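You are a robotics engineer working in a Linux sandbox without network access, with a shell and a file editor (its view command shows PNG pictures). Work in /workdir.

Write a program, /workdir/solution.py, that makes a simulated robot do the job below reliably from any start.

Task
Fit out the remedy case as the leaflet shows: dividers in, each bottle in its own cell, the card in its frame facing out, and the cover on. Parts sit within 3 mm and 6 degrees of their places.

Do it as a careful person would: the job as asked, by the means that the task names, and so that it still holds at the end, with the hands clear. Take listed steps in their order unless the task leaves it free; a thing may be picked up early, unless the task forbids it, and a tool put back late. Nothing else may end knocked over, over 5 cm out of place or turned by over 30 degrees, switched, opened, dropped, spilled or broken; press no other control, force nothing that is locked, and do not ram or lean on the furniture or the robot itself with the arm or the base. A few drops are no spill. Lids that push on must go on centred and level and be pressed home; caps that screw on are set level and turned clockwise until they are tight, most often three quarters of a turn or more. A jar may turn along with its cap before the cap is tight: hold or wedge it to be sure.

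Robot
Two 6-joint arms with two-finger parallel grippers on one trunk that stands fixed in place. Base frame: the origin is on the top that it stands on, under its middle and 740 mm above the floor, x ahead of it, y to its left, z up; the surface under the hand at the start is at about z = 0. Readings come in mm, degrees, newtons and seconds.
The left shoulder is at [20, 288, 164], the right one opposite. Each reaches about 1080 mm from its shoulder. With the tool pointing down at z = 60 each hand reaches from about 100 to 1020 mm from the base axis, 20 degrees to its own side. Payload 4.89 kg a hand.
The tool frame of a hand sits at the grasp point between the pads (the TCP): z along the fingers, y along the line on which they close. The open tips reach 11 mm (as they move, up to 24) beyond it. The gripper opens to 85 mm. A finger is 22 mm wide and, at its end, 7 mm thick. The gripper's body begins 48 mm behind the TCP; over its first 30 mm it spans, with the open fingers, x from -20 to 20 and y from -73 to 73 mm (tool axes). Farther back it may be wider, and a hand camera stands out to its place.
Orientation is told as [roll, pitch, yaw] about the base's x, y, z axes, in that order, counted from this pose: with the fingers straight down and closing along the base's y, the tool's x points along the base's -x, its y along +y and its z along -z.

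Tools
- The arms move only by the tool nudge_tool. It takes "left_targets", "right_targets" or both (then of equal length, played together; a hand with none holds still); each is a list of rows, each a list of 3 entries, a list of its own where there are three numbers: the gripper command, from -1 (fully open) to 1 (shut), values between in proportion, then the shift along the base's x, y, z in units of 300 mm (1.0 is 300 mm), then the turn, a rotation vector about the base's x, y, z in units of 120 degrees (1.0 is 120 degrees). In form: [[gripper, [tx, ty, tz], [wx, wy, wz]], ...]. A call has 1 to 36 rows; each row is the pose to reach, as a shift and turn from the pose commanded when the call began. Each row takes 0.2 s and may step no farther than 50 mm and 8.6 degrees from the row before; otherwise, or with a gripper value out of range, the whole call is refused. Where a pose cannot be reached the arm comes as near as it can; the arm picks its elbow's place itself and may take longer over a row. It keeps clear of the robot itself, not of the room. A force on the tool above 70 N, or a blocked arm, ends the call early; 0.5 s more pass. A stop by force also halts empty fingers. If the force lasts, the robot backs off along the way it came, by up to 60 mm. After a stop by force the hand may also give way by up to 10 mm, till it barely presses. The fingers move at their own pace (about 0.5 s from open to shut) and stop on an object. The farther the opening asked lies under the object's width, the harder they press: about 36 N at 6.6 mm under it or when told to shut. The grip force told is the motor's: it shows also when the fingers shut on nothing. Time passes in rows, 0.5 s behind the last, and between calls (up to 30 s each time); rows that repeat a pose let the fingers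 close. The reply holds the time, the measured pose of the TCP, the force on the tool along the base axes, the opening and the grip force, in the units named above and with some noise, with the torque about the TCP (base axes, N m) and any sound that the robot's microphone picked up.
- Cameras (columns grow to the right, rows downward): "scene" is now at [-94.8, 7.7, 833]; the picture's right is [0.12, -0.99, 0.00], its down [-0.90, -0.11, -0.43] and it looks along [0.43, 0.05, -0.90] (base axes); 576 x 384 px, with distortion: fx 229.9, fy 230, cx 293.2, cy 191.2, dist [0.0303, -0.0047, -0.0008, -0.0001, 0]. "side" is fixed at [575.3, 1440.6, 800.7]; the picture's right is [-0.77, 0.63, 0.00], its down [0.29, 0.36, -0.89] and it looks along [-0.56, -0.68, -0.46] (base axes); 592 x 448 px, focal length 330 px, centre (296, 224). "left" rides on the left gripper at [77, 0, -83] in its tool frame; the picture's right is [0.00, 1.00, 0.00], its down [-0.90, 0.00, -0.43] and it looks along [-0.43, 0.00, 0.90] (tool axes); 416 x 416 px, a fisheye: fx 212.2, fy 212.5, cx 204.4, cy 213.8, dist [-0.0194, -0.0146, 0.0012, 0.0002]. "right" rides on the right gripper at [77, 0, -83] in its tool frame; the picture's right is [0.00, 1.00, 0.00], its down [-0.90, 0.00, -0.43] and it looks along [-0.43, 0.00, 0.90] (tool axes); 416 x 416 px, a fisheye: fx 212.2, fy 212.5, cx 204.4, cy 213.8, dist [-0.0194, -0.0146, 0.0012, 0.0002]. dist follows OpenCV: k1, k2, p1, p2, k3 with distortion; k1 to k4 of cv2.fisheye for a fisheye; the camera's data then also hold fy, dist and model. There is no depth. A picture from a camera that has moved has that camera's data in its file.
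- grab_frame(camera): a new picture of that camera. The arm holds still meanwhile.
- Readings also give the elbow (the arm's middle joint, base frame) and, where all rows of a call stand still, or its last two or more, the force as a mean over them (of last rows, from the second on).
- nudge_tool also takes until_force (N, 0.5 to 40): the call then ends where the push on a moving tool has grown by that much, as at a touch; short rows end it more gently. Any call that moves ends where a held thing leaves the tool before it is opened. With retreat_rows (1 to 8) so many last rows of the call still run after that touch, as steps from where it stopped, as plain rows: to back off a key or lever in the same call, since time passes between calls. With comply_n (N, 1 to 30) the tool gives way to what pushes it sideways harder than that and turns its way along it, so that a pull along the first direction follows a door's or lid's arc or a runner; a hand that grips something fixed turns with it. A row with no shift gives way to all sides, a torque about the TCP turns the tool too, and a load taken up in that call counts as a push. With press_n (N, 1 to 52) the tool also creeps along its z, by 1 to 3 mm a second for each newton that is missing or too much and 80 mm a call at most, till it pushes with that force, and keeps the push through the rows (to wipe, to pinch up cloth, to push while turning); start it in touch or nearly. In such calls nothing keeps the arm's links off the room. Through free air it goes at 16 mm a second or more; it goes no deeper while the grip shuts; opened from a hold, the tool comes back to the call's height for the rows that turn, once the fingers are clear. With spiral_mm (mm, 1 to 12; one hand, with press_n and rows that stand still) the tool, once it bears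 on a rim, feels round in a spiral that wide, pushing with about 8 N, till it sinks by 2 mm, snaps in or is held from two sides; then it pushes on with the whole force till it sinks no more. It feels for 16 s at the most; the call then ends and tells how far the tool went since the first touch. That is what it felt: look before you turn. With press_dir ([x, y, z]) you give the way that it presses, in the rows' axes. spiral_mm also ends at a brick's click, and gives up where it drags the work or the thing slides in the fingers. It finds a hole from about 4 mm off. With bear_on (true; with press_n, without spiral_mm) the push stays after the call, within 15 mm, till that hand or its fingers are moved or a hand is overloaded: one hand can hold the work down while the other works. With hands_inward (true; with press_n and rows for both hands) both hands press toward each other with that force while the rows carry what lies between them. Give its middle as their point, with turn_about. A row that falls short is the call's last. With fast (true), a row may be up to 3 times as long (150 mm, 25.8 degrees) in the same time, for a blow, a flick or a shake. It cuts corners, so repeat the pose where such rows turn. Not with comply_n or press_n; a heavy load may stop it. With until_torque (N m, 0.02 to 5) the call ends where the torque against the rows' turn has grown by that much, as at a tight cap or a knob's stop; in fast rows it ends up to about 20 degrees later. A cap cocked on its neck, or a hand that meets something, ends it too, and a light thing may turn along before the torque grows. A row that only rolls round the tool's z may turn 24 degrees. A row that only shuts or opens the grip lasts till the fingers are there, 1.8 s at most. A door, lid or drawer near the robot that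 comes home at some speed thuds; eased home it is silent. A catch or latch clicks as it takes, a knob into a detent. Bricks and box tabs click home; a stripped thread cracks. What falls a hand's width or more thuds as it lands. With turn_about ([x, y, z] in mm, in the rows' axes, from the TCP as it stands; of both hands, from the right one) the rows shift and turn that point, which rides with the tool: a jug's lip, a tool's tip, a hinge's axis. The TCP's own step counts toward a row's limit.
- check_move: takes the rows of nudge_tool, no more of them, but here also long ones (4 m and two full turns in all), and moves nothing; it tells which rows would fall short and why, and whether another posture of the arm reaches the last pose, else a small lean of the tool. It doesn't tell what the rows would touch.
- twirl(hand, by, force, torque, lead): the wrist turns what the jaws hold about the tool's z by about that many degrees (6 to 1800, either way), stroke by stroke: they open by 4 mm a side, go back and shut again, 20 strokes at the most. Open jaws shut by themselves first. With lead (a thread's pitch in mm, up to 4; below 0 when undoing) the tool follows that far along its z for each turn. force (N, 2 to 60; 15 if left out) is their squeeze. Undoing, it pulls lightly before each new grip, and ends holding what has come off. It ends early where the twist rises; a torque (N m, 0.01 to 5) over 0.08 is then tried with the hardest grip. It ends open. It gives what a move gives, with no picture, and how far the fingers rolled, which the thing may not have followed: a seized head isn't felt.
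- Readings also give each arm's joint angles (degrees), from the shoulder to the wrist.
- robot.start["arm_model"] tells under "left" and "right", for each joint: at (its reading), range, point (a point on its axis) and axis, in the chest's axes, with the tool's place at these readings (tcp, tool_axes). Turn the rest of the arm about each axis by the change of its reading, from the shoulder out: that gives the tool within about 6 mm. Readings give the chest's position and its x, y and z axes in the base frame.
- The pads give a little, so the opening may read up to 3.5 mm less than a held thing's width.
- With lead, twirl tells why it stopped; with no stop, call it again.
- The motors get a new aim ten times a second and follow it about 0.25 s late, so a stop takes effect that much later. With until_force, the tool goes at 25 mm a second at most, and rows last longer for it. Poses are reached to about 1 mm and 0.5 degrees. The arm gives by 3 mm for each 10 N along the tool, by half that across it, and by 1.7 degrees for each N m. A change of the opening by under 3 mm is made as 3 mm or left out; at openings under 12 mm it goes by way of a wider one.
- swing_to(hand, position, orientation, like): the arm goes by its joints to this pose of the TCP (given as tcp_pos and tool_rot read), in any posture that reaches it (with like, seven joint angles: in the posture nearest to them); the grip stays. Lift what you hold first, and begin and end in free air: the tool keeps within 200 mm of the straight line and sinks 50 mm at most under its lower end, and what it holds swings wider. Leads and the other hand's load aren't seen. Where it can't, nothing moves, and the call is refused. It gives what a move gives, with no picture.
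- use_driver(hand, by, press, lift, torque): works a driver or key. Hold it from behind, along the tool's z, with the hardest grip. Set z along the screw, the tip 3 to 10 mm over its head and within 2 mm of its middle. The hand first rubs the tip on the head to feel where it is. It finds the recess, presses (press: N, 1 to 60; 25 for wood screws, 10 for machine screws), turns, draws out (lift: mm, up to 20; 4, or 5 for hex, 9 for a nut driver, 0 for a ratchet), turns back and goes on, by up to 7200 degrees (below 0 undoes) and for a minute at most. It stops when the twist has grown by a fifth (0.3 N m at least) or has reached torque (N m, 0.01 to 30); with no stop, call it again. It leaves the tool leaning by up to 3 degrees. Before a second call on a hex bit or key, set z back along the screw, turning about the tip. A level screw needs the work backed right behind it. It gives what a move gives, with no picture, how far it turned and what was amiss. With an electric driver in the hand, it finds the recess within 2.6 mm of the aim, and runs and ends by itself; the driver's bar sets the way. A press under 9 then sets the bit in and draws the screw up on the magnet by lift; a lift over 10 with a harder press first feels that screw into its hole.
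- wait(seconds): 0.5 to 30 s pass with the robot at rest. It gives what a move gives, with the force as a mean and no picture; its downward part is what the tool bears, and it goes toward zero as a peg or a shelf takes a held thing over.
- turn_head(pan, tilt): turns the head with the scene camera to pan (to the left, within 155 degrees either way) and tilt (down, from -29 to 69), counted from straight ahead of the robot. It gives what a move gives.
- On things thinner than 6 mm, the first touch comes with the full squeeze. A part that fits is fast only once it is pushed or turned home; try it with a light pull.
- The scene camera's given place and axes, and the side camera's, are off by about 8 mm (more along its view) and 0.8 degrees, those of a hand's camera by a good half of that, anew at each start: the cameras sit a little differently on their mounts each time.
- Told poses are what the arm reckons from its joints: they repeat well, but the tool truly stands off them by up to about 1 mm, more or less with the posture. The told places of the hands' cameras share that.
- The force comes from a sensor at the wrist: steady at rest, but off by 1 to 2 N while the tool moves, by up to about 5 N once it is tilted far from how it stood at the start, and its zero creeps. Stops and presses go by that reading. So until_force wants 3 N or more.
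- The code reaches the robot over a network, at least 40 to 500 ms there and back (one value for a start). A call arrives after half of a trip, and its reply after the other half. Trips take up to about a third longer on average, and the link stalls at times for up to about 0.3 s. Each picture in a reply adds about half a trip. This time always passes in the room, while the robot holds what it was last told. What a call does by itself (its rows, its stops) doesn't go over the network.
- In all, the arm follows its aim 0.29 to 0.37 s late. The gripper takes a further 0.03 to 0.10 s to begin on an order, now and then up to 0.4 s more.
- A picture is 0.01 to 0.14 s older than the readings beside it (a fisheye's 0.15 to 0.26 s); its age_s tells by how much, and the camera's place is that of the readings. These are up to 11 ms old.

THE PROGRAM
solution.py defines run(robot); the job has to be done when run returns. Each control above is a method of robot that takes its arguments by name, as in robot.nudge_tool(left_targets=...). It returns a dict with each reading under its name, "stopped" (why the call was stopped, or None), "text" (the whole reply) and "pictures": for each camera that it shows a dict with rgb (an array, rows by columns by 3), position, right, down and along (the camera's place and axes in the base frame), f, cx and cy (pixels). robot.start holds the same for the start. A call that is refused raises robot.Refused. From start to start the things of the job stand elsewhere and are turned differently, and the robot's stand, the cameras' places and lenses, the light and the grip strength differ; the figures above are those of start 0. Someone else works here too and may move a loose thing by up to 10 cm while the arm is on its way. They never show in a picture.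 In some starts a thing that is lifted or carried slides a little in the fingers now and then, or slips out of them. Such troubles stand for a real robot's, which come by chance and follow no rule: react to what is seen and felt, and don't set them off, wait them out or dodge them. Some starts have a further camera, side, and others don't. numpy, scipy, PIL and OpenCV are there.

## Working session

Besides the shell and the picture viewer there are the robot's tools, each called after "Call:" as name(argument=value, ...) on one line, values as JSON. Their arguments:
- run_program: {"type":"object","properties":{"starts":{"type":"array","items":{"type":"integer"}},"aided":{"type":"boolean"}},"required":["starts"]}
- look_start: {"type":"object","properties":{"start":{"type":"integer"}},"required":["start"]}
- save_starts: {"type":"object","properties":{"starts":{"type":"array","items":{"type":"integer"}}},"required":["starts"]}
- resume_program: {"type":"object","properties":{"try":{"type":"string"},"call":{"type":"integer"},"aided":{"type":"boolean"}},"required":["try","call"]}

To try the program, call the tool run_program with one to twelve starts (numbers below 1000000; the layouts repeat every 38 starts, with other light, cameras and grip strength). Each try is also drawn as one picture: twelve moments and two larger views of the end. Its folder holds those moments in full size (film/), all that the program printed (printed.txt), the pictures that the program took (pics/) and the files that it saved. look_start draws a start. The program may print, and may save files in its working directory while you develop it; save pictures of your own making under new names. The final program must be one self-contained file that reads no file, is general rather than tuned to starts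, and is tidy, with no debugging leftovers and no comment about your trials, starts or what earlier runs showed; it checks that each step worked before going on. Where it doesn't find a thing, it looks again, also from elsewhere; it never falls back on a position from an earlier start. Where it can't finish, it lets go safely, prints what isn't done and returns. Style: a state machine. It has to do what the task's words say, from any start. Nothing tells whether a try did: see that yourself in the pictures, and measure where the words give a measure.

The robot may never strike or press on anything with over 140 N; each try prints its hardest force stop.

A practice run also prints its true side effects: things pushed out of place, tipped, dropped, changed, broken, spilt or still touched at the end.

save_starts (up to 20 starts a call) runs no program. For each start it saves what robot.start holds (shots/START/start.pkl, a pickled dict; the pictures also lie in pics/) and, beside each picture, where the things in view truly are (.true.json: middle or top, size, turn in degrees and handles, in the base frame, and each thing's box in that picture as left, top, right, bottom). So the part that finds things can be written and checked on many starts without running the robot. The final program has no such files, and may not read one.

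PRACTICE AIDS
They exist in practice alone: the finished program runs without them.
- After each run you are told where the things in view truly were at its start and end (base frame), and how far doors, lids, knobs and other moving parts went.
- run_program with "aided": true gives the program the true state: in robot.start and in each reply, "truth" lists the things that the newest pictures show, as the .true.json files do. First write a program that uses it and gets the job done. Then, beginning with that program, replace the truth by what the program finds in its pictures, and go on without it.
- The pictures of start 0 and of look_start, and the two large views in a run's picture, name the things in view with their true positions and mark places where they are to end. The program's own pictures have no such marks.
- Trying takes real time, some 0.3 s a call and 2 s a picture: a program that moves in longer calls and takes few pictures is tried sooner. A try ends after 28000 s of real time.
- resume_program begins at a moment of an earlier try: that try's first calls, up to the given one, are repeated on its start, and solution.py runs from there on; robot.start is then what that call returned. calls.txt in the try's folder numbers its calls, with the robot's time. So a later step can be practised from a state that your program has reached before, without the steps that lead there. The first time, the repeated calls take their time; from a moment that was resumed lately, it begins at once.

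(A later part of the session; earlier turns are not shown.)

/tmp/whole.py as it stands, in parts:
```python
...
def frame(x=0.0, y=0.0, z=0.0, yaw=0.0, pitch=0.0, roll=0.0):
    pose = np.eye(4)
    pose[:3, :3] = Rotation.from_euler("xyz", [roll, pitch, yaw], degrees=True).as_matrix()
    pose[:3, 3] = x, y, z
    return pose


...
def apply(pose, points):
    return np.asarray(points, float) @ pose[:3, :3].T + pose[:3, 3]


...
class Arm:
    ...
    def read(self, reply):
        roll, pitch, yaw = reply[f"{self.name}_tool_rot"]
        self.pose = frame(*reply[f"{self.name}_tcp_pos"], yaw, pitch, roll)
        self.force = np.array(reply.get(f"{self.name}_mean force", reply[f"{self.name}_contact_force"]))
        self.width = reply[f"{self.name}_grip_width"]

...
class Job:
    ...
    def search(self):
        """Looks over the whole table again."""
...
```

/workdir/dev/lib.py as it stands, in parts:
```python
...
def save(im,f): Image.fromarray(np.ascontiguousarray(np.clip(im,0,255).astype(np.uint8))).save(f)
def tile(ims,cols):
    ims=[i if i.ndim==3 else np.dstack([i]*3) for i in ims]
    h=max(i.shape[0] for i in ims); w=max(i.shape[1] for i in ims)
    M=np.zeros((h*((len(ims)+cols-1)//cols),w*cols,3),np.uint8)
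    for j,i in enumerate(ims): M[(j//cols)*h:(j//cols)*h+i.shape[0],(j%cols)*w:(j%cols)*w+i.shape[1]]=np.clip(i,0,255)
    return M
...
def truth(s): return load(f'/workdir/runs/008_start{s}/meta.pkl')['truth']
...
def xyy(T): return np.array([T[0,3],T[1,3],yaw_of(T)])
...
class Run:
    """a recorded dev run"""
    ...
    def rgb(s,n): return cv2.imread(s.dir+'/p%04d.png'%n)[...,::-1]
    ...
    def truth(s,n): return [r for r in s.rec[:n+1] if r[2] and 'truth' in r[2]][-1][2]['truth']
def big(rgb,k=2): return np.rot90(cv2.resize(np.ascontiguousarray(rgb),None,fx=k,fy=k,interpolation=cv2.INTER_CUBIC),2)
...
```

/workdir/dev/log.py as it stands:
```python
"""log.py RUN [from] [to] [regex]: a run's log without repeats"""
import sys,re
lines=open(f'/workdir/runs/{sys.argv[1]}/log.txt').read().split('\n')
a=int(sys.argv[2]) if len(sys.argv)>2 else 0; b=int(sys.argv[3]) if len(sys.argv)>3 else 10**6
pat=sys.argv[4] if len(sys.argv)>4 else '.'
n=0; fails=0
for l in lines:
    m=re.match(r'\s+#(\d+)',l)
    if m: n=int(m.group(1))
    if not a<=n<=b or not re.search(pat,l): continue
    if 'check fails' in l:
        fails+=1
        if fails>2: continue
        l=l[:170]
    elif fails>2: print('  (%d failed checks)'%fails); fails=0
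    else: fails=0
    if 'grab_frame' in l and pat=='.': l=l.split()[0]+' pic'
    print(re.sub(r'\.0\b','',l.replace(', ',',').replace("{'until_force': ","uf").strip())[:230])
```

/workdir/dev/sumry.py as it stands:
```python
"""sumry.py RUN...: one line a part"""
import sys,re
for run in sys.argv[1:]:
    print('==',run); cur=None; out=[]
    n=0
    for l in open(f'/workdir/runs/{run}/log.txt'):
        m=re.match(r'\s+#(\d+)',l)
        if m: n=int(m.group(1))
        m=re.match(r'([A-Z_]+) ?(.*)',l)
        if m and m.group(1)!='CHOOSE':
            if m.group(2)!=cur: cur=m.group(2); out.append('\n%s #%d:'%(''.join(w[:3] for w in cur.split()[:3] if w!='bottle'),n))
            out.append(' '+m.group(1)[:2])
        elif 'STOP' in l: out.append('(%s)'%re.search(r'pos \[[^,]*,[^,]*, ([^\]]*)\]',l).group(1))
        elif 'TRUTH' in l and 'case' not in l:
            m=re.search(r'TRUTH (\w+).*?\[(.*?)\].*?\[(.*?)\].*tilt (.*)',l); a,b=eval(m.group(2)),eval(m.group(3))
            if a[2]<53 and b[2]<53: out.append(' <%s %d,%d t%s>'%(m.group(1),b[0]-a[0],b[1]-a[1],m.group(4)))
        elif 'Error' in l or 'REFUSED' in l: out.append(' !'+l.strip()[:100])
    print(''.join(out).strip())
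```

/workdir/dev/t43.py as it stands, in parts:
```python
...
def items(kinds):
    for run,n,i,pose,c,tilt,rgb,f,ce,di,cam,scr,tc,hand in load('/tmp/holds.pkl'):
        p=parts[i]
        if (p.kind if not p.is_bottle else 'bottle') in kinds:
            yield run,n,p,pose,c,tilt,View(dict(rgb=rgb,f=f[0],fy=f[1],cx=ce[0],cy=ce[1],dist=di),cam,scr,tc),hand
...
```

```bash
cd /workdir/dev; cat > t81.py <<'EOF'
from lib import *
tot=0
for d in sorted(glob.glob('/workdir/runs/0[123][0-9]_start*')):
    name=os.path.basename(d)
    if int(name[:3])<18 or not os.path.exists(d+'/rec.pkl'): continue
    r=Run(name)
    st=r.states
    for i,s in enumerate(st):
        if s[1]=='insert' and i+1<len(st):
            try: pi=pickle.loads(s[2])['part']
            except Exception: continue
            if pi>4: continue
            a=s[0]; b=st[i+1][0]
            try: calls=[(n,r.rec[n]) for n in range(a+1,b+1) if r.rec[n][0]=='nudge_tool' and r.rec[n][1].get('until_force')==14][1:]
            except IndexError: continue
            tot+=1
            if len(calls)>1:
                h='left' if 'left_targets' in calls[0][1][1] else 'right'
                try: t=[x for x in r.truth(min(b+3,len(r.rec)-1)) if 'divider' in x['name'] and x.get('tilt',0)>1]
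                except Exception: t=[]
                print(name,pi,'->',st[i+1][1][:8],[(n,round(c[2][h+'_tcp_pos'][2],1),bool(c[2]['stopped']),round(c[2][h+'_contact_force'][2],1)) for n,c in calls],[(x['centre'][2],x['tilt']) for x in t])
print(tot)
EOF
python3 t81.py
```

```text
021_start36 4 -> carry [(170, 49.1, True, 2.1), (172, 49.2, True, 1.9), (174, 49.2, True, 1.8)] []
023_start1 4 -> carry [(242, 63.5, True, -0.1), (244, 63.7, True, 2.0), (246, 63.6, True, 2.0)] [(146.0, 9)]
025_start20 0 -> carry [(78, 63.1, True, 1.8), (80, 63.3, True, 4.6), (82, 63.2, True, 1.6)] [(146.0, 11)]
025_start20 0 -> carry [(103, 62.7, True, 2.4), (105, 62.9, True, 0.9), (107, 62.8, True, 1.3)] [(146.0, 11)]
025_start20 0 -> carry [(135, 62.6, True, 2.4), (137, 62.3, True, 4.5), (139, 62.4, True, 1.4)] [(146.0, 11)]
025_start20 0 -> carry [(153, 61.8, True, 3.2), (155, 61.7, True, 1.7), (157, 61.9, True, 1.0)] [(146.0, 11)]
025_start20 0 -> carry [(171, 61.7, True, 1.8), (173, 61.7, True, 1.7), (175, 61.7, True, 1.2)] [(146.0, 11)]
025_start20 0 -> carry [(199, 61.1, True, 2.6), (201, 61.3, True, 2.0), (203, 61.3, True, 1.5)] [(142.0, 11)]
025_start23 3 -> carry [(151, 44.4, True, -0.2), (153, 44.4, True, -0.6), (155, 44.4, True, -1.4)] []
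029_start23 3 -> carry [(154, 45.4, True, -0.6), (156, 45.3, True, -1.8), (158, 45.2, True, -0.1)] []
030_start50 2 -> carry [(124, 63.0, True, 1.5), (126, 62.0, True, 4.5), (128, 61.8, True, 4.1)] [(146.0, 4)]
030_start50 2 -> carry [(192, 46.7, True, 2.3), (194, 46.5, True, 2.0), (196, 46.5, True, 1.8)] [(10.0, 90)]
030_start50 2 -> carry [(210, 48.9, True, 1.9), (212, 48.6, True, 2.1), (214, 48.9, True, 2.0)] [(10.0, 90)]
030_start50 2 -> carry [(228, 52.8, True, 1.7), (230, 52.7, True, 2.3), (232, 52.7, True, 1.7)] [(146.0, 2), (10.0, 90)]
030_start50 2 -> carry [(246, 56.3, True, 2.0), (248, 56.3, True, 4.2), (250, 56.3, True, 2.7)] [(10.0, 90)]
030_start50 2 -> carry [(264, 55.8, True, 2.3), (266, 55.7, True, 2.7), (268, 55.7, True, 2.3)] [(146.0, 2), (10.0, 90)]
030_start50 2 -> carry [(282, 55.8, True, 1.5), (284, 55.9, True, 1.9), (286, 55.5, True, 1.5)] [(10.0, 90)]
030_start50 2 -> carry [(300, 55.4, True, 1.2), (302, 55.2, True, 3.0), (304, 55.2, True, 2.7)] [(146.0, 2), (10.0, 90)]
030_start50 2 -> carry [(318, 55.0, True, 1.9), (320, 55.3, True, 1.8), (322, 55.1, True, 2.3)] [(10.0, 90)]
030_start50 2 -> carry [(336, 54.7, True, 2.0), (338, 54.8, True, 2.4), (340, 54.9, True, 2.5)] [(145.0, 2), (10.0, 90)]
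030_start55 0 -> recover [(70, 65.7, True, 1.7), (72, 65.5, True, 2.8), (74, 65.6, True, 3.6)] []
031_start63 4 -> carry [(170, 61.1, True, 1.5), (172, 56.3, True, 2.3), (174, 56.0, True, 1.8)] [(154.0, 10)]
034_start75 3 -> carry [(145, 49.9, True, 1.9), (147, 49.8, True, 1.4), (149, 49.9, True, 5.0)] []
036_start89 0 -> carry [(70, 50.5, True, 0.6), (72, 50.6, True, 1.2), (74, 50.7, True, 0.2)] []
036_start95 1 -> release [(95, 59.5, True, -0.4), (97, 46.6, False, 12.9), (98, 43.3, False, 12.8)] [(40.0, 10)]
036_start95 2 -> release [(195, 47.1, True, 1.7), (197, 39.3, False, 13.3)] [(40.0, 11), (42.0, 7)]
036_start95 3 -> carry [(328, 32.3, True, 0.8), (330, 32.3, True, 0.7), (332, 32.2, True, 0.9)] [(197.0, 9), (181.0, 2), (195.0, 4), (201.0, 6)]
769
```

```bash
cd /workdir/dev; cat > t82.py <<'EOF'
import glob,re,os,numpy as np,collections
rows=[]
for d in sorted(glob.glob('/workdir/runs/0[23][0-9]_start*')):
    name=os.path.basename(d)
    if int(name[:3])<26 or not os.path.exists(d+'/log.txt'): continue
    L=open(d+'/log.txt').read().split('\n')
    last=None; cur=None
    for i,l in enumerate(L):
        m=re.search(r'held (long|short) divider \[(.*?)\] tilt (\d+)',l)
        if m:
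            v=[float(x) for x in m.group(2).split(',')]
            if cur is not None and 'after' not in cur and 'call' in cur: cur['after']=v; cur['t1']=int(m.group(3))
            last=(v,int(m.group(3)))
        if re.match(r'\s*INSERT (long|short)',l) and last:
            cur=dict(run=name,part=l.strip()[7:],before=last[0],t0=last[1]); rows.append(cur)
        elif re.match(r'\s*[A-Z_]{5,} ',l) and 'TRUTH' not in l and cur is not None:
            cur.setdefault('next',l.split()[0]); cur=None
        if cur is not None and "'until_force': 14" in l and 'call' not in cur:
            cur['call']=l.split()[0]; cur['stop']='STOP' in l
rows=[r for r in rows if 'after' in r]
print(len(rows))
by=collections.defaultdict(list)
for r in rows: by[r['run']].append(r)
for k,v in by.items():
    dz=[round(r['after'][2]-r['before'][2],1) for r in v]
    if max(dz)>1.5 or any(r.get('next')!='RELEASE' for r in v) or any(r['t0']>2 for r in v):
        print(k,' '.join(f"{z}{'' if r['stop'] else 'n'}{'(t%d>%d)'%(r['t0'],r['t1']) if r['t0']>1 or r['t1']>1 else ''}{'' if r.get('next')=='RELEASE' else '!'}" for z,r in zip(dz,v)))
dz=np.array([r['after'][2]-r['before'][2] for r in rows]); ok=np.array([r.get('next')=='RELEASE' for r in rows])
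for a,b in ((-9,0.5),(0.5,1.5),(1.5,3),(3,5),(5,20)): print(a,b,((dz>=a)&(dz<b)).sum(),(~ok&(dz>=a)&(dz<b)).sum())
EOF
python3 t82.py
```

```text
457
026_start23 0.2 0.2 -0.5 1.3(t31>0) -0.2
026_start24 -0.8 0.7 0.7 0.2! -0.5 0.2
029_start23 0.0 0.6 1.1 0.8(t33>6)! 0.5 0.6
030_start50 0.0 0.2 -2.4! -0.2! -2.3! -4.1! -4.0(t2>0)! -0.7! 1.0(t2>0)! 0.2! 0.3(t2>0)! -0.1! 0.9(t2>1)!
030_start55 -0.1!
030_start58 -2.9(t0>2)! -0.6(t2>1) -0.7 0.2 -0.2 0.5
031_start63 0.8 0.6 1.4 0.9 1.9! 1.1n(t10>0)
034_start75 0.5 0.1 0.4 -3.7! 0.4 -0.1
036_start88 0.4! 0.6(t2>1) -0.2 -0.1 0.0 0.0
036_start89 -3.3! 0.3 -0.2 0.1 0.6 -0.2
036_start95 5.7n 3.6 3.6! 1.4! 6.3 2.9! 4.7n! 5.6! 3.7(t2>0)! 3.4!
036_start96 -0.7 -0.6 0.3 0.8 0.6! 0.6
-9 0.5 345 15
0.5 1.5 102 5
1.5 3 2 2
3 5 5 4
5 20 3 1
```

```bash
cd /workdir/dev; cat > t83.py <<'EOF'
from lib import *
Z=[]
for d in sorted(glob.glob('/workdir/runs/0[23][0-9]_start*')):
    name=os.path.basename(d)
    if int(name[:3])<26 or not os.path.exists(d+'/rec.pkl'): continue
    r=Run(name); st=r.states
    for i,s in enumerate(st):
        if s[1]=='insert' and i+1<len(st):
            S=pickle.loads(s[2]); pi=S['part']
            if pi>4: continue
            a=s[0]; b=st[i+1][0]
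            try: calls=[(n,r.rec[n]) for n in range(a+1,b+1) if r.rec[n][0]=='nudge_tool' and r.rec[n][1].get('until_force')==14]
            except IndexError: continue
            if not calls: continue
            n,c=calls[0]; h='left' if 'left_targets' in c[1] else 'right'
            ro,pi_,ya=c[2][h+'_tool_rot']; P=frame(*c[2][h+'_tcp_pos'],ya,pi_,ro)
            z=(P@inv(S['job']['hold']))[2,3]
            t=[(x['centre'][2]-16,x.get('tilt')) for x in r.truth(n) if 'divider' in x['name'] and norm(np.array(x['centre'])-P[:3,3])<45]
            ok=st[i+1][1]=='release'
            Z.append(z)
            if abs(z-48)>1.8 or not t or abs(t[0][0]-48)>1 or not ok: print(name,pi,'tries',S['parts'][pi]['tries'],n,round(z,1),bool(c[2]['stopped']),round(c[2][h+'_contact_force'][2],1),t,'ok' if ok else 'FAIL',[round(x[1][2][h+'_tcp_pos'][2]) for x in calls[1:]])
print(len(Z),np.percentile(Z,[1,5,25,50,75,95,99]))
EOF
python3 t83.py
```

```text
026_start20 0 tries 1 71 55.0 True 2.2 [(48.0, 0)] ok [53]
026_start24 3 tries 1 138 47.8 True 1.3 [(48.0, 0)] FAIL []
029_start2 2 tries 1 113 50.9 True 1.0 [(48.0, 0)] ok [48]
029_start20 0 tries 1 71 50.9 True 2.6 [(48.0, 0)] ok [48]
029_start20 4 tries 1 231 50.8 True 0.7 [(48.0, 0)] ok [47]
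029_start23 3 tries 1 147 42.5 True 0.5 [(42.0, 5)] FAIL [45, 45, 45]
029_start23 3 tries 2 165 53.5 True -0.2 [(48.0, 0)] ok [45]
029_start3 2 tries 1 121 51.0 True -0.4 [(48.0, 0)] ok [48]
030_start50 1 tries 2 92 51.0 True 1.7 [(48.0, 0)] ok [49]
030_start50 2 tries 1 117 50.6 True 1.6 [(48.0, 0)] FAIL [63, 62, 62]
030_start50 2 tries 3 185 48.1 True 1.5 [(48.0, 0)] FAIL [47, 46, 46]
030_start50 2 tries 4 203 49.8 True 1.5 [(48.0, 0)] FAIL [49, 49, 49]
030_start50 2 tries 5 221 52.3 True 1.5 [(48.0, 0)] FAIL [53, 53, 53]
030_start50 2 tries 6 239 47.6 True 1.0 [(48.0, 0)] FAIL [56, 56, 56]
030_start50 2 tries 7 257 51.7 True 1.8 [(48.0, 0)] FAIL [56, 56, 56]
030_start50 2 tries 8 275 47.3 True 2.4 [(48.0, 0)] FAIL [56, 56, 56]
030_start50 2 tries 9 293 47.9 True 1.4 [(48.0, 0)] FAIL [55, 55, 55]
030_start50 2 tries 10 311 47.5 True 1.9 [(48.0, 0)] FAIL [55, 55, 55]
030_start50 2 tries 11 329 48.0 True 1.1 [(48.0, 0)] FAIL [55, 55, 55]
030_start50 2 tries 12 347 47.3 True 2.1 [(48.0, 0)] FAIL []
030_start53 0 tries 1 63 51.3 True 1.0 [(48.0, 0)] ok [49]
030_start55 0 tries 1 63 48.1 True 1.5 [(48.0, 0)] FAIL [66, 66, 66]
030_start58 0 tries 1 71 48.0 True -0.6 [(48.0, 0)] FAIL []
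030_start58 0 tries 2 83 51.8 True 0.6 [(48.0, 0)] ok [50]
031_start46 2 tries 1 113 49.9 True 0.2 [(48.0, 1)] ok [48]
031_start55 2 tries 1 113 56.7 True 1.6 [(48.0, 0)] ok [54]
031_start63 4 tries 1 163 47.3 True 0.5 [(49.0, 0)] FAIL [61, 56, 56]
031_start63 4 tries 2 181 39.0 False 8.3 [(48.0, 0)] ok [38]
031_start64 4 tries 1 163 52.5 True 2.1 [(48.0, 0)] ok [49]
032_start41 3 tries 1 191 51.4 True 2.1 [(48.0, 1)] ok [48]
032_start41 4 tries 1 219 52.2 True 2.6 [(48.0, 0)] ok [48]
034_start62 0 tries 1 63 55.9 True 1.6 [(48.0, 0)] ok [54]
034_start71 1 tries 1 88 50.3 True 0.5 [(48.0, 0)] ok [48]
034_start75 1 tries 1 88 51.4 True 0.7 [(48.0, 0)] ok [49]
034_start75 3 tries 1 138 48.1 True 1.7 [(48.0, 0)] FAIL [50, 50, 50]
034_start75 3 tries 2 159 51.7 True 2.0 [(48.0, 0)] ok [50]
035_start76 1 tries 1 88 51.8 True 1.4 [(48.0, 0)] ok [49]
035_start79 3 tries 1 146 50.5 True 0.3 [(48.0, 0)] ok [47]
035_start81 1 tries 1 88 51.1 True 0.8 [(48.0, 0)] ok [48]
036_start88 0 tries 3 108 47.9 True 0.6 [(48.0, 0)] FAIL []
036_start89 0 tries 1 63 48.0 True 0.5 [(48.0, 0)] FAIL [50, 51, 51]
036_start89 0 tries 2 81 52.7 True 0.7 [(48.0, 0)] ok [51]
036_start95 0 tries 1 63 41.0 False 14.7 [(48.0, 0)] ok [38]
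036_start95 1 tries 1 88 45.6 True -0.1 [(49.0, 0)] ok [60, 47, 43]
036_start95 2 tries 1 116 44.6 True 0.4 [(49.0, 0)] FAIL []
036_start95 2 tries 2 128 44.5 True 0.2 [(49.0, 0)] FAIL []
036_start95 2 tries 4 188 42.0 True 1.6 [(48.0, 0)] ok [47, 39]
036_start95 3 tries 1 215 46.8 True 0.5 [(50.0, 0)] FAIL []
036_start95 3 tries 2 227 40.3 False 14.2 [(48.0, 0)] FAIL []
036_start95 3 tries 4 291 44.6 True -0.7 [(50.0, 0)] FAIL []
036_start95 3 tries 5 306 42.4 True 0.1 [(49.0, 0)] FAIL []
036_start95 3 tries 6 321 43.5 True 0.8 [(48.0, 0)] FAIL [32, 32, 32]
036_start96 4 tries 1 174 47.9 True 2.5 [(48.0, 0)] FAIL []
457 [42.47 47.49 47.81 48.   48.11 50.36 52.59]
```

```bash
cd /workdir; python3 dev/sumry.py $(ls runs | grep ^036 | grep -v 95) | grep -Ev '^[a-z0-9]+ #[0-9]+: (IN )?AP GR CA IN(\([0-9.]+\))+ RE CH( FI)?$|#0: SU$' | cut -c1-260; python3 dev/errs2.py 036 2>/dev/null | head -12
```

```text
== 036_start88
londiv1 #48: AP GR CA(119.8) RE SE AP GR CA IN(83.5) CA IN(83.2)(43.1) RE CH
== 036_start89
londiv1 #48: AP GR CA IN(85.7)(50.5)(50.6)(50.7) CA IN(90.4)(50.6) RE CH
shodiv3 #166: AP AP AP GR CA IN(85.2)(45.1) RE CH
grepil #354: AP GR CA(168.0) <fennel -26,46 t90> RE SE AP GR SE(112.0) <fennel -9,12 t90> RE SE AP GR SE(33.9) <fennel 0,0 t90> <fennel -1,2 t90> AP GR SE(79.9) AP GR CA IN(86.7) RE CH
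== 036_start90
redpil #362: AP GR CA(157.0) RE SE AP GR CA IN(86.7) RE CH
== 036_start91
== 036_start92
cov #432: AP GR CA IN(150.0)(149.9)(149.9)(149.9)(149.8) SE(116.7) SE AP GR CA IN(154.8)(146.9) RE CH FI
== 036_start93
car #387: IN AP GR CA IN(91.3)(87.1)(87.3)(87.2)(87.3)(87.1)(87.2)(87.3)(87.3)(87.1)(87.1)(87.4)(87.1)(87.4)(87.1)(87.2)(86.6)(87.2)(87.4)(87.2)(87.4)(87.2)(87.0)(87.2)(87.1)(87.3) CA IN(91.3)(87.3)(87.1)(87.2)(87.0)(87.2)(87.3)(87.2)(87.2)(87.2)(87.3)(87.3)(8
== 036_start94
== 036_start96
shodiv3 #156: AP GR CA IN(84.4) CA IN(84.3)(44.1) RE CH
== 036_start97
== 036_start98
== 036_start99
car #400: IN AP SE AP MA SE AP GR CA IN(91.6) RE CH
036_start88 1.2 0.3 1.6 0.7 0.6 1.0 0.7 0.6 1.9 0.4  -   - 
036_start89 1.1 0.7 0.5 1.9 0.5 1.5 0.8 0.3 0.3 0.9  -   - 
036_start90 2.1 1.2 1.2 0.9 1.3 1.1 1.4 1.8 1.9 0.2  -   - 
036_start91 0.3 0.9 1.0 1.6 1.9 0.8 1.1 1.3 0.6 1.0  -   - 
036_start92 0.5 0.2 1.6 1.6 0.4 0.6 0.4 1.1 0.6 0.5  -   - 
036_start93 0.3 1.0 0.2 1.3 1.2 0.9 0.1 0.9 0.3 1.2  -   - 
036_start94 0.9 1.4 0.9 0.6 0.3 0.9 1.9 1.9 1.4 1.3  -   - 
036_start96 0.4 0.7 0.3 0.5 0.7 0.3 0.0 1.3 1.7 0.9  -   - 
036_start97 0.6 1.0 1.3 2.7 1.1 0.9 1.3 1.7 1.7 1.1  -   - 
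036_start98 0.9 0.9 0.8 0.8 1.3 0.6 0.6 0.8 1.4 0.4  -   - 
036_start99 0.6 0.5 1.3 1.3 1.5 0.8 0.9 0.6 1.6 1.6  -   - 
yarrow 11 [ 0.46 -0.18] [0.75 0.34]
```

```bash
cd /workdir; python3 dev/log.py 036_start92 432 500 | grep -v '^fit \(fit_in\|nlarg\|see_rack\)' | cut -c1-150 | grep -v ' pic$' | head -70; echo ======;  python3 dev/log.py 036_start93 392 420 | grep -v '^fit \(fit_in\|nlarg\|see_rack\)' | cut -c1-150 | grep -v ' pic$' | head -50; python3 dev/sumry.py 036_start93 | tail -3 | cut -c1-900
```

```text
fit see_case q 0.77 n 396 at [179.7,66.7,0,0,0,159.9] moved [0.2,0,0,0,0,-0.1]
CHOOSE
APPROACH cover
#434 849s r rows 17  pos [494.3,39.4,159.6] rot [0.1,0.3,29.8] F [-0.9,0.4,0.5] T [-0.07,-0.07,-0.03] w 0
#435 850s r rows 3  pos [494.2,39.5,160.1] rot [0.1,0.3,29.8] F [-0.5,0.1,0.7] T [-0.03,-0.01,-0.01] w 49.1
fit find_cover q 0.52 n 184 at [494.8,40,0,0,0,89.9] moved [0.3,-0.9,0,0,0,2.9]
fit find_cover q 0.51 n 185 at [494.8,39.9,0,0,0,89.9] moved [0.2,-1,0,0,0,-0.1]
fit find_cover q 0.51 n 184 at [494.8,40,0,0,0,89.9] moved [0.2,-1,0,0,0,-3.1]
GRASP cover
#437 852s r rows 2  pos [494.2,39.8,136] rot [0.1,0.3,29.8] F [-0.3,0.4,0.5] T [-0.05,0,0.03] w 49.1
#438 855s r rows 7 uf6} pos [494.9,39.9,107] rot [0.1,0.3,29.8] F [-0.1,0.2,0.8] T [-0.06,0.01,0] w 49.1
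#439 856s r rows 3  pos [494.8,39.9,107.2] rot [-0.1,-0.1,29.8] F [0,0,1.1] T [-0.22,0.03,0.03] w 25.6
fit see_hold q 0.47 n 161 at [494.7,39,0,-0.1,0,90] moved [-0.9,0.4,0,0,0,0.2]
CARRY cover
#441 859s r rows 10  pos [494.5,39.9,237.4] rot [-0.1,0,29.8] F [-0.5,0.4,-2.8] T [-0.08,-0.03,-0.03] w 25.6
#443 863s r rows 13  pos [158.6,185.9,237.5] rot [0.1,0.2,99.6] F [-0.1,0.1,-2.8] T [-0.03,0.02,0.01] w 25.6
fit see_case q 0.80 n 461 at [179.7,66.4,0,0,0,160.2] moved [-0.1,0.2,0,0,0,0.3]
INSERT cover
#445 865s r rows 4  pos [179.6,67.5,231.9] rot [0,-0.3,100.1] F [-0.4,0.6,-2.8] T [-0.11,-0.02,0.01] w 25.6
#446 869s r rows 14 uf5} pos [179.4,67.5,169.7] rot [0,0.2,100.1] F [-0.7,-0.1,-2] T [-0.01,-0.06,0] w 25.6
#447 873s r rows 19 uf18} pos [180.4,66.4,150] rot [0.1,0.2,102.6] F [0.4,0.4,-2.1] T [-0.08,-0.18,-0.02] w 25.6 STOP stopped in row 19 (right hand): 
held hawthorn spray [12.2,18.1,-95] tilt 0
fit see_hold q 0.38 n 162 at [179.2,66.3,43.8,0,0,161.5] moved [2,-0.3,0,0,0,-1.3]
fit see_hold q 0.43 n 164 at [178.8,66.7,43.8,0,0,161.1] moved [2.5,-0.6,0,0,0,-1.7]
#449 875s r rows 3  pos [173.2,61.4,163.5] rot [-2.8,-1,101.7] F [0.5,0.8,-3] T [-0.1,0.12,-0.02] w 25.6
#450 883s r rows 36 uf15} pos [182,66.6,150.9] rot [-0.4,0,102.3] F [-5.7,-3.1,0.6] T [-0.14,-0.07,0.19] w 25.6
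#451 886s r rows 9 uf15} pos [182.5,67.3,150.7] rot [0.1,0,101.8] F [-5.9,-3.1,4.2] T [-0.1,-0.01,0.03] w 25.6
#452 889s r rows 15 uf20} pos [182,67.2,149.9] rot [0.1,-0.2,101.9] F [-1.5,-0.5,-2.1] T [-0.01,0.07,0] w 25.6 STOP stopped in row 11 (right hand): th
#453 890s r rows 3  pos [190.3,69.7,163.5] rot [3.2,1.8,101.6] F [-1,0.6,-2.2] T [-0.1,-0.13,0] w 25.6
#454 898s r rows 36 uf15} pos [180.1,66.8,150.2] rot [0.6,0.5,102.3] F [3.8,0.2,0.3] T [-0.01,0,0.25] w 25.2
#455 901s r rows 9 uf15} pos [180.3,66.6,149.9] rot [0.1,0.2,101.7] F [1.2,-0.8,3.7] T [-0.02,0.29,-0.07] w 25.6
#456 903s r rows 14 uf20} pos [180.2,66.6,149.9] rot [0,0.2,101.7] F [0.1,0.6,-1.5] T [0.06,-0.09,0.12] w 25.6 STOP stopped in row 8 (right hand): the
#457 904s r rows 3  pos [172.7,60.9,163] rot [-2.9,-0.9,101.7] F [-0.2,0.1,-2.8] T [-0.01,0.02,-0.02] w 25.6
#458 912s r rows 36 uf15} pos [182.3,66.6,150.9] rot [-0.3,-0.2,102] F [-4.2,-0.6,0] T [-0.02,0,0.22] w 25.6
#459 915s r rows 9 uf15} pos [182.3,67,150.6] rot [-0.1,0.2,101.9] F [-3.6,-1.7,3.8] T [-0.08,-0.07,0] w 25.6
#460 918s r rows 15 uf20} pos [181.9,67,149.9] rot [-0.2,0,101.9] F [-0.5,-0.3,-1.9] T [0.1,0.06,-0.04] w 25.6 STOP stopped in row 11 (right hand): th
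#461 919s r rows 3  pos [189.9,69.9,163.3] rot [3.3,1.5,101.6] F [-0.9,0,-2.4] T [0.01,-0.1,0.01] w 25.6
#462 927s r rows 36 uf15} pos [180.1,65.7,150.7] rot [0.6,0.8,102] F [-0.1,3.1,-0.4] T [0.08,-0.03,0.26] w 25.6
#463 930s r rows 9 uf15} pos [180.2,65.9,150.2] rot [0.3,0.6,101.9] F [0.8,2.1,4] T [-0.15,0.11,0.08] w 25.6
#464 933s r rows 15 uf20} pos [180.3,66.4,149.8] rot [0,0.3,101.8] F [0.2,0.7,-1.6] T [0.06,-0.12,0.07] w 25.6 STOP stopped in row 11 (right hand): th
SET_ASIDE cover
#465 935s r rows 10  pos [180.2,65,276.5] rot [0.2,0.5,101.7] F [-0.1,-0.3,-3.1] T [0.02,0.01,-0.03] w 25.6
#467 939s r rows 13  pos [495,38.8,275.9] rot [0.3,0.2,31.3] F [-0.6,0.3,-2.5] T [-0.06,-0.04,0.02] w 25.6
#468 940s r rows 2  pos [495,38.8,276] rot [0.3,0.2,31.3] F [-0.5,0.2,-2.3] T [-0.05,-0.02,0.01] w 25.6
#469 948s r rows 36 uf4} pos [495.5,38.4,116.7] rot [0,-0.2,31.3] F [0,0.2,-2.2] T [-0.03,-0.01,-0.01] w 25.6 STOP stopped in row 35 (right hand): the
#470 950s r rows 3  pos [495.5,38.4,116.7] rot [0,-0.2,31.3] F [-0.7,0.5,0.4] T [-0.08,-0.07,0] w 44.7
#471 951s r rows 4  pos [495.4,38.3,160] rot [0,-0.2,31.3] F [-0.1,0.4,-0.2] T [-0.04,0.01,-0.02] w 44.7
SEARCH cover
#473 956s r rows 17  pos [449.1,-285.6,600.4] rot [-0.1,0.3,0.2] F [-0.2,0.6,0] T [-0.07,0.02,-0.04] w 44.7
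#475 964s l rows 36  pos [378.6,499.9,395] rot [0,7.4,39.6] F [-0.1,-0.3,-0.7] T [0.02,0.05,-0.01] w 35.3
#476 966s l rows 8  pos [330.3,279.8,331] rot [-0.1,10.2,0] F [-0.1,-0.1,-0.6] T [0.01,0.04,-0.03] w 35.3
#479 969s l rows 7  pos [469.8,280.4,299.8] rot [-0.3,-0.1,0] F [-0.1,-0.4,-0.5] T [0.04,-0.01,0] w 35.3
#482 972s l rows 9  pos [469.5,59.9,300.2] rot [-0.3,-0.1,-0.1] F [0.4,0.2,-0.3] T [-0.02,0.1,0] w 35.3
#485 975s l rows 7  pos [329.8,60,330.4] rot [0.1,10,-0.1] F [0.3,0.1,-0.8] T [-0.02,0.08,-0.03] w 35.3
#488 978s l rows 13  pos [449.5,285.5,600.5] rot [0,-0.1,0] F [0,-0.2,-1.1] T [0.03,0.02,-0.01] w 35.3
#490 982s r rows 11  pos [330,-330,330.3] rot [0.3,10.3,0.1] F [-0.3,-0.2,1] T [0.05,-0.07,0.02] w 44.7
#493 984s r rows 7  pos [469.6,-330.3,299.4] rot [0.1,0.1,0.1] F [-0.9,0,0.4] T [-0.01,-0.1,0] w 44.7
#496 987s r rows 9  pos [469.9,-129.5,299.9] rot [0.1,0.1,0.1] F [-0.2,-0.5,0.3] T [0.08,-0.01,0.01] w 44.7
#499 990s r rows 7  pos [329.9,-129.9,329.6] rot [-0.3,9.8,0.1] F [0,-0.2,0.5] T [0.05,0.01,0.02] w 44.7
fit see_case q 0.72 n 3339 at [179.8,67.9,0,0,0,159.5] moved [0.4,-1.4,0,0,0,-0.7]
fit find_cover q 0.72 n 2338 at [495,38.1,0,0,0,87.7] moved [0.5,-0.7,0,0,0,3.7]
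fit find_cover q 0.72 n 2337 at [495,38.1,0,0,0,87.7] moved [0.4,-0.8,0,0,0,-2.3]
fit find_cover q 0.72 n 2340 at [495,38.1,0,0,0,87.7] moved [0.5,-0.7,0,0,0,0.7]
fit find_cover q 0.20 n 1822 at [201.3,30.5,45,0,0,160] moved [3.7,-0.8,0,0,0,1]
fit find_cover q 0.20 n 1962 at [202.8,24.5,45,0,0,74.6] moved [-4.1,0.4,0,0,0,2.6]
fit find_cover q 0.21 n 1831 at [197.9,30.3,45,0,0,165.2] moved [6.9,-0.2,0,0,0,0.2]
cpu 11.4
CHOOSE
APPROACH cover
======
#392 760s l rows 27  pos [260.1,76.4,190.4] rot [0,0,-120.5] F [0.9,0.4,-0.1] T [-0.08,0.13,0.01] w 37.5
fit see_case q 0.80 n 1581 at [291.5,128.9,0,0,0,-87.8] moved [-1,0.5,0,0,0,0.1]
fit offset_in_case q 0.56 n 128 at [333.7,196.3,8,0,0,-87.8] moved [-0.7,1.5,0,0,0,-0]
fit offset_in_case q 0.73 n 112 at [335.2,152,8,0,0,-87.8] moved [0.1,-0.3,0,0,0,-0]
fit offset_in_case q 0.62 n 124 at [336.7,107.5,8,0,0,-87.8] moved [1.1,0.4,0,0,0,-0]
fit offset_in_case q 0.72 n 132 at [338.6,64.2,8,0,0,-87.8] moved [0.5,0.6,0,0,0,-0]
fit offset_in_case q 0.84 n 127 at [288,194.5,8,0,0,-87.8] moved [-0.6,-0.4,0,0,0,-0]
fit offset_in_case q 0.84 n 102 at [291.1,151.2,8,0,0,-87.8] moved [-0.8,-0.3,0,0,0,-0]
fit offset_in_case q 0.60 n 110 at [292.4,107.1,8,0,0,-87.8] moved [0.7,-0.4,0,0,0,-0]
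fit offset_in_case q 0.69 n 122 at [294.3,63.6,8,0,0,-87.8] moved [-0.6,0.2,0,0,0,-0]
fit offset_in_case q 0.78 n 113 at [244.9,193.3,8,0,0,-87.8] moved [-0.2,-0.1,0,0,0,-0]
fit offset_in_case q 0.64 n 108 at [246.5,148.4,8,0,0,-87.8] moved [-0.6,-0.5,0,0,0,-0]
fit offset_in_case q 0.59 n 109 at [247.8,105.2,8,0,0,-87.8] moved [1.4,-0.3,0,0,0,-0]
fit offset_in_case q 0.63 n 119 at [249.5,60.3,8,0,0,-87.8] moved [-0.1,0,0,0,0,-0]
CHOOSE
APPROACH card
#395 766s l rows 11  pos [209.1,360.2,159.8] rot [-0.2,23.9,-67] F [1.8,0.5,-0.9] T [-0.07,0.22,0.12] w 37.5
#396 767s l rows 3  pos [209.1,360.2,159.8] rot [-0.2,23.9,-67] F [2,0.6,-1.1] T [-0.07,0.25,0.13] w 15.5
#399 769s l rows 5  pos [260.1,382,160.1] rot [-0.1,23.9,-67] F [1.6,0.3,-0.7] T [-0.06,0.19,0.1] w 15.5
GRASP card
#401 774s l rows 7  pos [207.9,353.3,82.7] rot [-0.2,24.1,-67.5] F [1.4,0.2,-0.8] T [-0.03,0.17,0.1] w 15.5
#402 776s l rows 7 uf6} pos [208.7,353.6,57.1] rot [-0.1,24,-67.5] F [1.9,0.7,-0.5] T [-0.12,0.23,0.14] w 15.5
#403 778s l rows 3  pos [208.6,353.6,57] rot [-0.1,24,-67.5] F [1.5,0.3,-0.8] T [-0.07,0.21,0.13] w 1.5
fit see_hold q 0.19 n 43 at [205.5,359.8,6,-0.1,0,-67.4] moved [0,-0.4,0,-0,0,0]
CARRY card
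#405 781s l rows 10  pos [208,353,180.7] rot [-0.1,24,-67.6] F [1.8,0.9,-1.3] T [-0.1,0.23,0.12] w 1.5
#407 784s l rows 10  pos [213.6,118.9,181.3] rot [-0.1,23.8,-87.7] F [1.1,0.4,-0.8] T [-0.07,0.12,0.08] w 1.5
fit see_case q 0.79 n 457 at [289.7,128.2,0,0,0,-87.7] moved [0.7,-1.8,0,0,0,0.1]
INSERT card
#410 786s l rows 3  pos [219.2,118.4,113] rot [-0.1,23.8,-87.8] F [1.7,0.9,-0.7] T [-0.12,0.2,0.12] w 1.5
#411 790s l rows 24 uf3} pos [219.5,118,91.3] rot [-0.1,23.9,-87.8] F [1.5,0.5,0] T [-0.05,0.16,0.11] w 1.5 STOP stopped in row 17 (left hand): the fo
#412 792s l rows 4  pos [211.8,118.5,104.3] rot [0,24.2,-87.7] F [1.5,0.6,-0.8] T [-0.1,0.17,0.1] w 1.5
fit see_hold q 0.53 n 42 at [211,125.6,53,0.1,0.3,-87.6] moved [-0,-0.5,0,0,0,0.1]
fit see_hold q 0.51 n 42 at [211,125.6,53,0.1,0.3,-87.6] moved [-0,-0.5,0,0,0,0.1]
fit see_case q 0.75 n 429 at [290.2,128,0,0,0,-87.7] moved [0.1,0.5,0,0,0,0]
#414 794s l rows 3  pos [211.8,118.1,90.2] rot [0,24.1,-87.7] F [1.8,0.4,-0.7] T [-0.08,0.21,0.12] w 1.5
#415 795s l rows 9 uf3} pos [212.4,117.9,87.1] rot [0,24.2,-87.7] F [2,0.7,-0.4] T [-0.05,0.23,0.13] w 1.5 STOP stopped in row 6 (left hand): the forc
#416 797s l rows 3  pos [212.4,119.8,89.9] rot [0,23.7,-87.7] F [1.8,0.7,-0.9] T [-0.11,0.2,0.11] w 1.5
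#417 798s l rows 9 uf3} pos [212.4,119.6,87.3] rot [-0.1,23.7,-87.7] F [1.5,0.7,-0.6] T [-0.09,0.17,0.1] w 1.5 STOP stopped in row 5 (left hand): the 
#418 800s l rows 3  pos [212.9,116.7,90.5] rot [0,23.7,-87.7] F [1.4,1,-0.6] T [-0.16,0.16,0.09] w 1.5
#419 802s l rows 10 uf3} pos [213,116.9,87.2] rot [0,23.8,-87.7] F [1.5,1,0.3] T [-0.13,0.17,0.1] w 1.5 STOP stopped in row 7 (left hand): the force o
#420 803s l rows 3  pos [212.3,118.6,90.3] rot [0,23.7,-87.7] F [1.8,0.4,-1.1] T [-0.07,0.21,0.11] w 1.5
redpil #370: AP GR CA IN(86.4) RE CH
car #387: IN AP GR CA IN(91.3)(87.1)(87.3)(87.2)(87.3)(87.1)(87.2)(87.3)(87.3)(87.1)(87.1)(87.4)(87.1)(87.4)(87.1)(87.2)(86.6)(87.2)(87.4)(87.2)(87.4)(87.2)(87.0)(87.2)(87.1)(87.3) CA IN(91.3)(87.3)(87.1)(87.2)(87.0)(87.2)(87.3)(87.2)(87.2)(87.2)(87.3)(87.3)(86.9)(87.1)(87.0)(87.2)(87.1)(86.8)(87.0)(86.9)(87.2)(87.0)(87.1)(87.2)(87.2)(87.2)(87.3)(87.0)(87.3)(87.1)(87.2)(87.1)(87.0)(87.2)(87.2)(87.1)(87.4)(87.2)(87.3)(87.1)(87.1)(87.2)(87.1)(87.1)(87.1)(87.5)(87.1) RE CH
cov #576: AP GR CA IN(154.3)(146.4) RE CH FI
```

```bash
cd /workdir/dev; cat > t84.py <<'EOF'
from lib import *
def rel(r,ns,key):
  for n in ns:
    t=r.truth(n)
    c=[x for x in t if 'remedy case' in x['name'] and 'cover' not in x['name']]
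    C=frame(*c[0]['centre'][:2],0,c[0]['yaw'])@frame(0,4) if c else None
    print(n,'case',None if C is None else np.round(xyy(C),1),[(x['name'],x['centre'],x['yaw'],x.get('tilt'),None if C is None else np.round(apply(inv(C),x['centre']),1)) for x in t if key in x['name']])
r=Run('036_start92')
rel(r,(440,444,446,447,448,449,451,452,456,460,464,469,470,499),'cover')
r2=Run('036_start93')
rel(r2,(400,404,408,411,413,415,417,419,421,425,431,450,466,470,475,560,563,565,567,570),'card')
save(tile([big(r2.rgb(n)) for n in (404,413)]+[big(r.rgb(n)) for n in (440,448)],2),'/workdir/v/s93.png')
EOF
python3 t84.py; cd ..; python3 dev/log.py 036_start93 460 576 | cut -c1-150 | grep -v 'rows \(9\|10\) uf3' | grep -v 'rows 3  pos' | head -40;  python3 dev/log.py 036_start93 560 568 | cut -c1-150
```

```text
440 case [180.6  66.2 160. ] []
444 case [180.6  66.2 160. ] []
446 case [180.6  66.2 160. ] []
447 case [180.6  66.2 160. ] []
448 case [180.6  66.2 160. ] []
449 case [180.6  66.2 160. ] []
451 case [180.6  66.2 160. ] []
452 case [180.6  67.2 160. ] []
456 case [180.6  66.2 160. ] []
460 case [180.6  67.2 160. ] []
464 case [180.6  66.2 160. ] []
469 case [180.6  66.2 160. ] []
470 case [180.6  66.2 160. ] []
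499 case [180.6  66.2 160. ] []
400 case [291.  129.2 -87. ] []
404 case [291.  129.2 -87. ] []
408 case [291.  129.2 -87. ] []
411 case [291.  129.2 -87. ] []
413 case [291.  129.2 -87. ] []
415 case [291.  129.2 -87. ] []
417 case [291.  129.2 -87. ] []
419 case [291.  129.2 -87. ] []
421 case [291.  129.2 -87. ] []
425 case [291.  129.2 -87. ] []
431 case [291.  129.2 -87. ] []
450 case [291.  129.2 -87. ] []
466 case [291.  129.2 -87. ] []
470 case [291.  129.2 -87. ] []
475 case [291.  129.2 -87. ] []
560 case [291.  129.2 -87. ] []
563 case [291.  129.2 -87. ] []
565 case [291.  129.2 -87. ] []
567 case [291.  129.2 -87. ] []
570 case [291.  129.2 -87. ] []
CARRY card
#464 875s l rows 8  pos [213.2,120.1,181.4] rot [-0.1,24,-87.7] F [1,1,-1.1] T [-0.13,0.12,0.07] w 1.5
#466 876s l rows 4  pos [212.1,118.3,181.3] rot [-0.1,24,-87.7] F [1.8,0.9,-0.9] T [-0.11,0.2,0.12] w 1.5
#467 pic
fit see_case q 0.77 n 443 at [289.6,128.1,0,0,0,-87.7] moved [-0.1,-0.6,0,0,0,-0.1]
INSERT card
#470 882s l rows 24 uf3} pos [219.8,118,91.3] rot [0,23.9,-88] F [1.6,0.1,-0.1] T [-0.05,0.18,0.11] w 1.5 STOP stopped in row 18 (left hand): the forc
#471 884s l rows 4  pos [211.9,118.5,104.1] rot [0,23.9,-87.5] F [1.4,0.6,-1] T [-0.08,0.16,0.1] w 1.5
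#472 pic
fit see_hold q 0.55 n 42 at [210.8,125.3,52.8,0,0,-87.4] moved [-0,-0.3,0,0,0,0.1]
fit see_hold q 0.55 n 42 at [210.8,125.3,52.8,0,0,-87.4] moved [-0,-0.3,0,0,0,0.1]
fit see_case q 0.69 n 427 at [290.3,127.9,0,0,0,-87.6] moved [0.2,0.7,0,0,0,0.2]
#567 1037s l rows 5 uf7} pos [213.8,112.5,78.1] rot [-0.5,23.8,-87.8] F [1.6,0.5,-0.4] T [-0.11,0.17,0.09] w 1.5
RELEASE card
#569 1040s l rows 5  pos [213.4,112.7,160.4] rot [-0.2,24,-87.8] F [1.3,0.6,-1.3] T [-0.06,0.14,0.06] w 12
CHECK card
#572 1047s l rows 14 uf5} pos [213.4,113.1,84.2] rot [-0.2,24,-87.8] F [1.6,0.2,-0.7] T [-0.07,0.18,0.1] w 0
#575 1052s l rows 16  pos [181.6,123.4,159.9] rot [-0.1,-0.1,2.5] F [1.2,-0.3,0.1] T [0.02,0.17,0] w 0
#576 pic
fit see_case q 0.68 n 319 at [291.3,127,0,0,0,-87.7] moved [0.9,1,0,0,0,-0.1]
CHOOSE
APPROACH cover
#560 1025s l rows 9 uf3} pos [211.1,115.3,87.1] rot [0,23.8,-87.6] F [1.4,0.3,-0.3] T [-0.02,0.16,0.08] w 1.5 STOP stopped in row 6 (left hand): the f
#561 1026s l rows 3  pos [214.9,114.8,90.1] rot [0.1,24.3,-88.1] F [1.5,0.7,-1.2] T [-0.11,0.17,0.08] w 1.5
#562 1028s l rows 9 uf3} pos [215,114.9,87.5] rot [0.1,24.2,-88.1] F [1.9,0.6,-0.1] T [-0.12,0.21,0.1] w 1.5 STOP stopped in row 6 (left hand): the fo
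#563 1030s l rows 3  pos [212.9,123.1,89.9] rot [0.1,23.7,-87.6] F [1.4,0,-0.9] T [-0.02,0.16,0.08] w 1.5
#564 1031s l rows 9 uf3} pos [212.9,123.1,87.1] rot [0.1,23.8,-87.6] F [1,0.9,0.2] T [-0.12,0.1,0.06] w 1.5 STOP stopped in row 6 (left hand): the for
#565 1033s l rows 3  pos [213.3,112.7,89.7] rot [-0.5,23.8,-87.8] F [1.4,0.8,-0.6] T [-0.15,0.16,0.09] w 1.5
#566 1035s l rows 9 uf3} pos [213.7,112.9,82.6] rot [-0.4,23.8,-87.8] F [1.9,1.3,-1] T [-0.16,0.14,0.09] w 1.5
#567 1037s l rows 5 uf7} pos [213.8,112.5,78.1] rot [-0.5,23.8,-87.8] F [1.6,0.5,-0.4] T [-0.11,0.17,0.09] w 1.5
RELEASE card
#568 1039s l rows 3  pos [213.7,112.5,78.1] rot [0.1,23.7,-87.6] F [1.3,0.5,-0.4] T [-0.11,0.13,0.08] w 12
```

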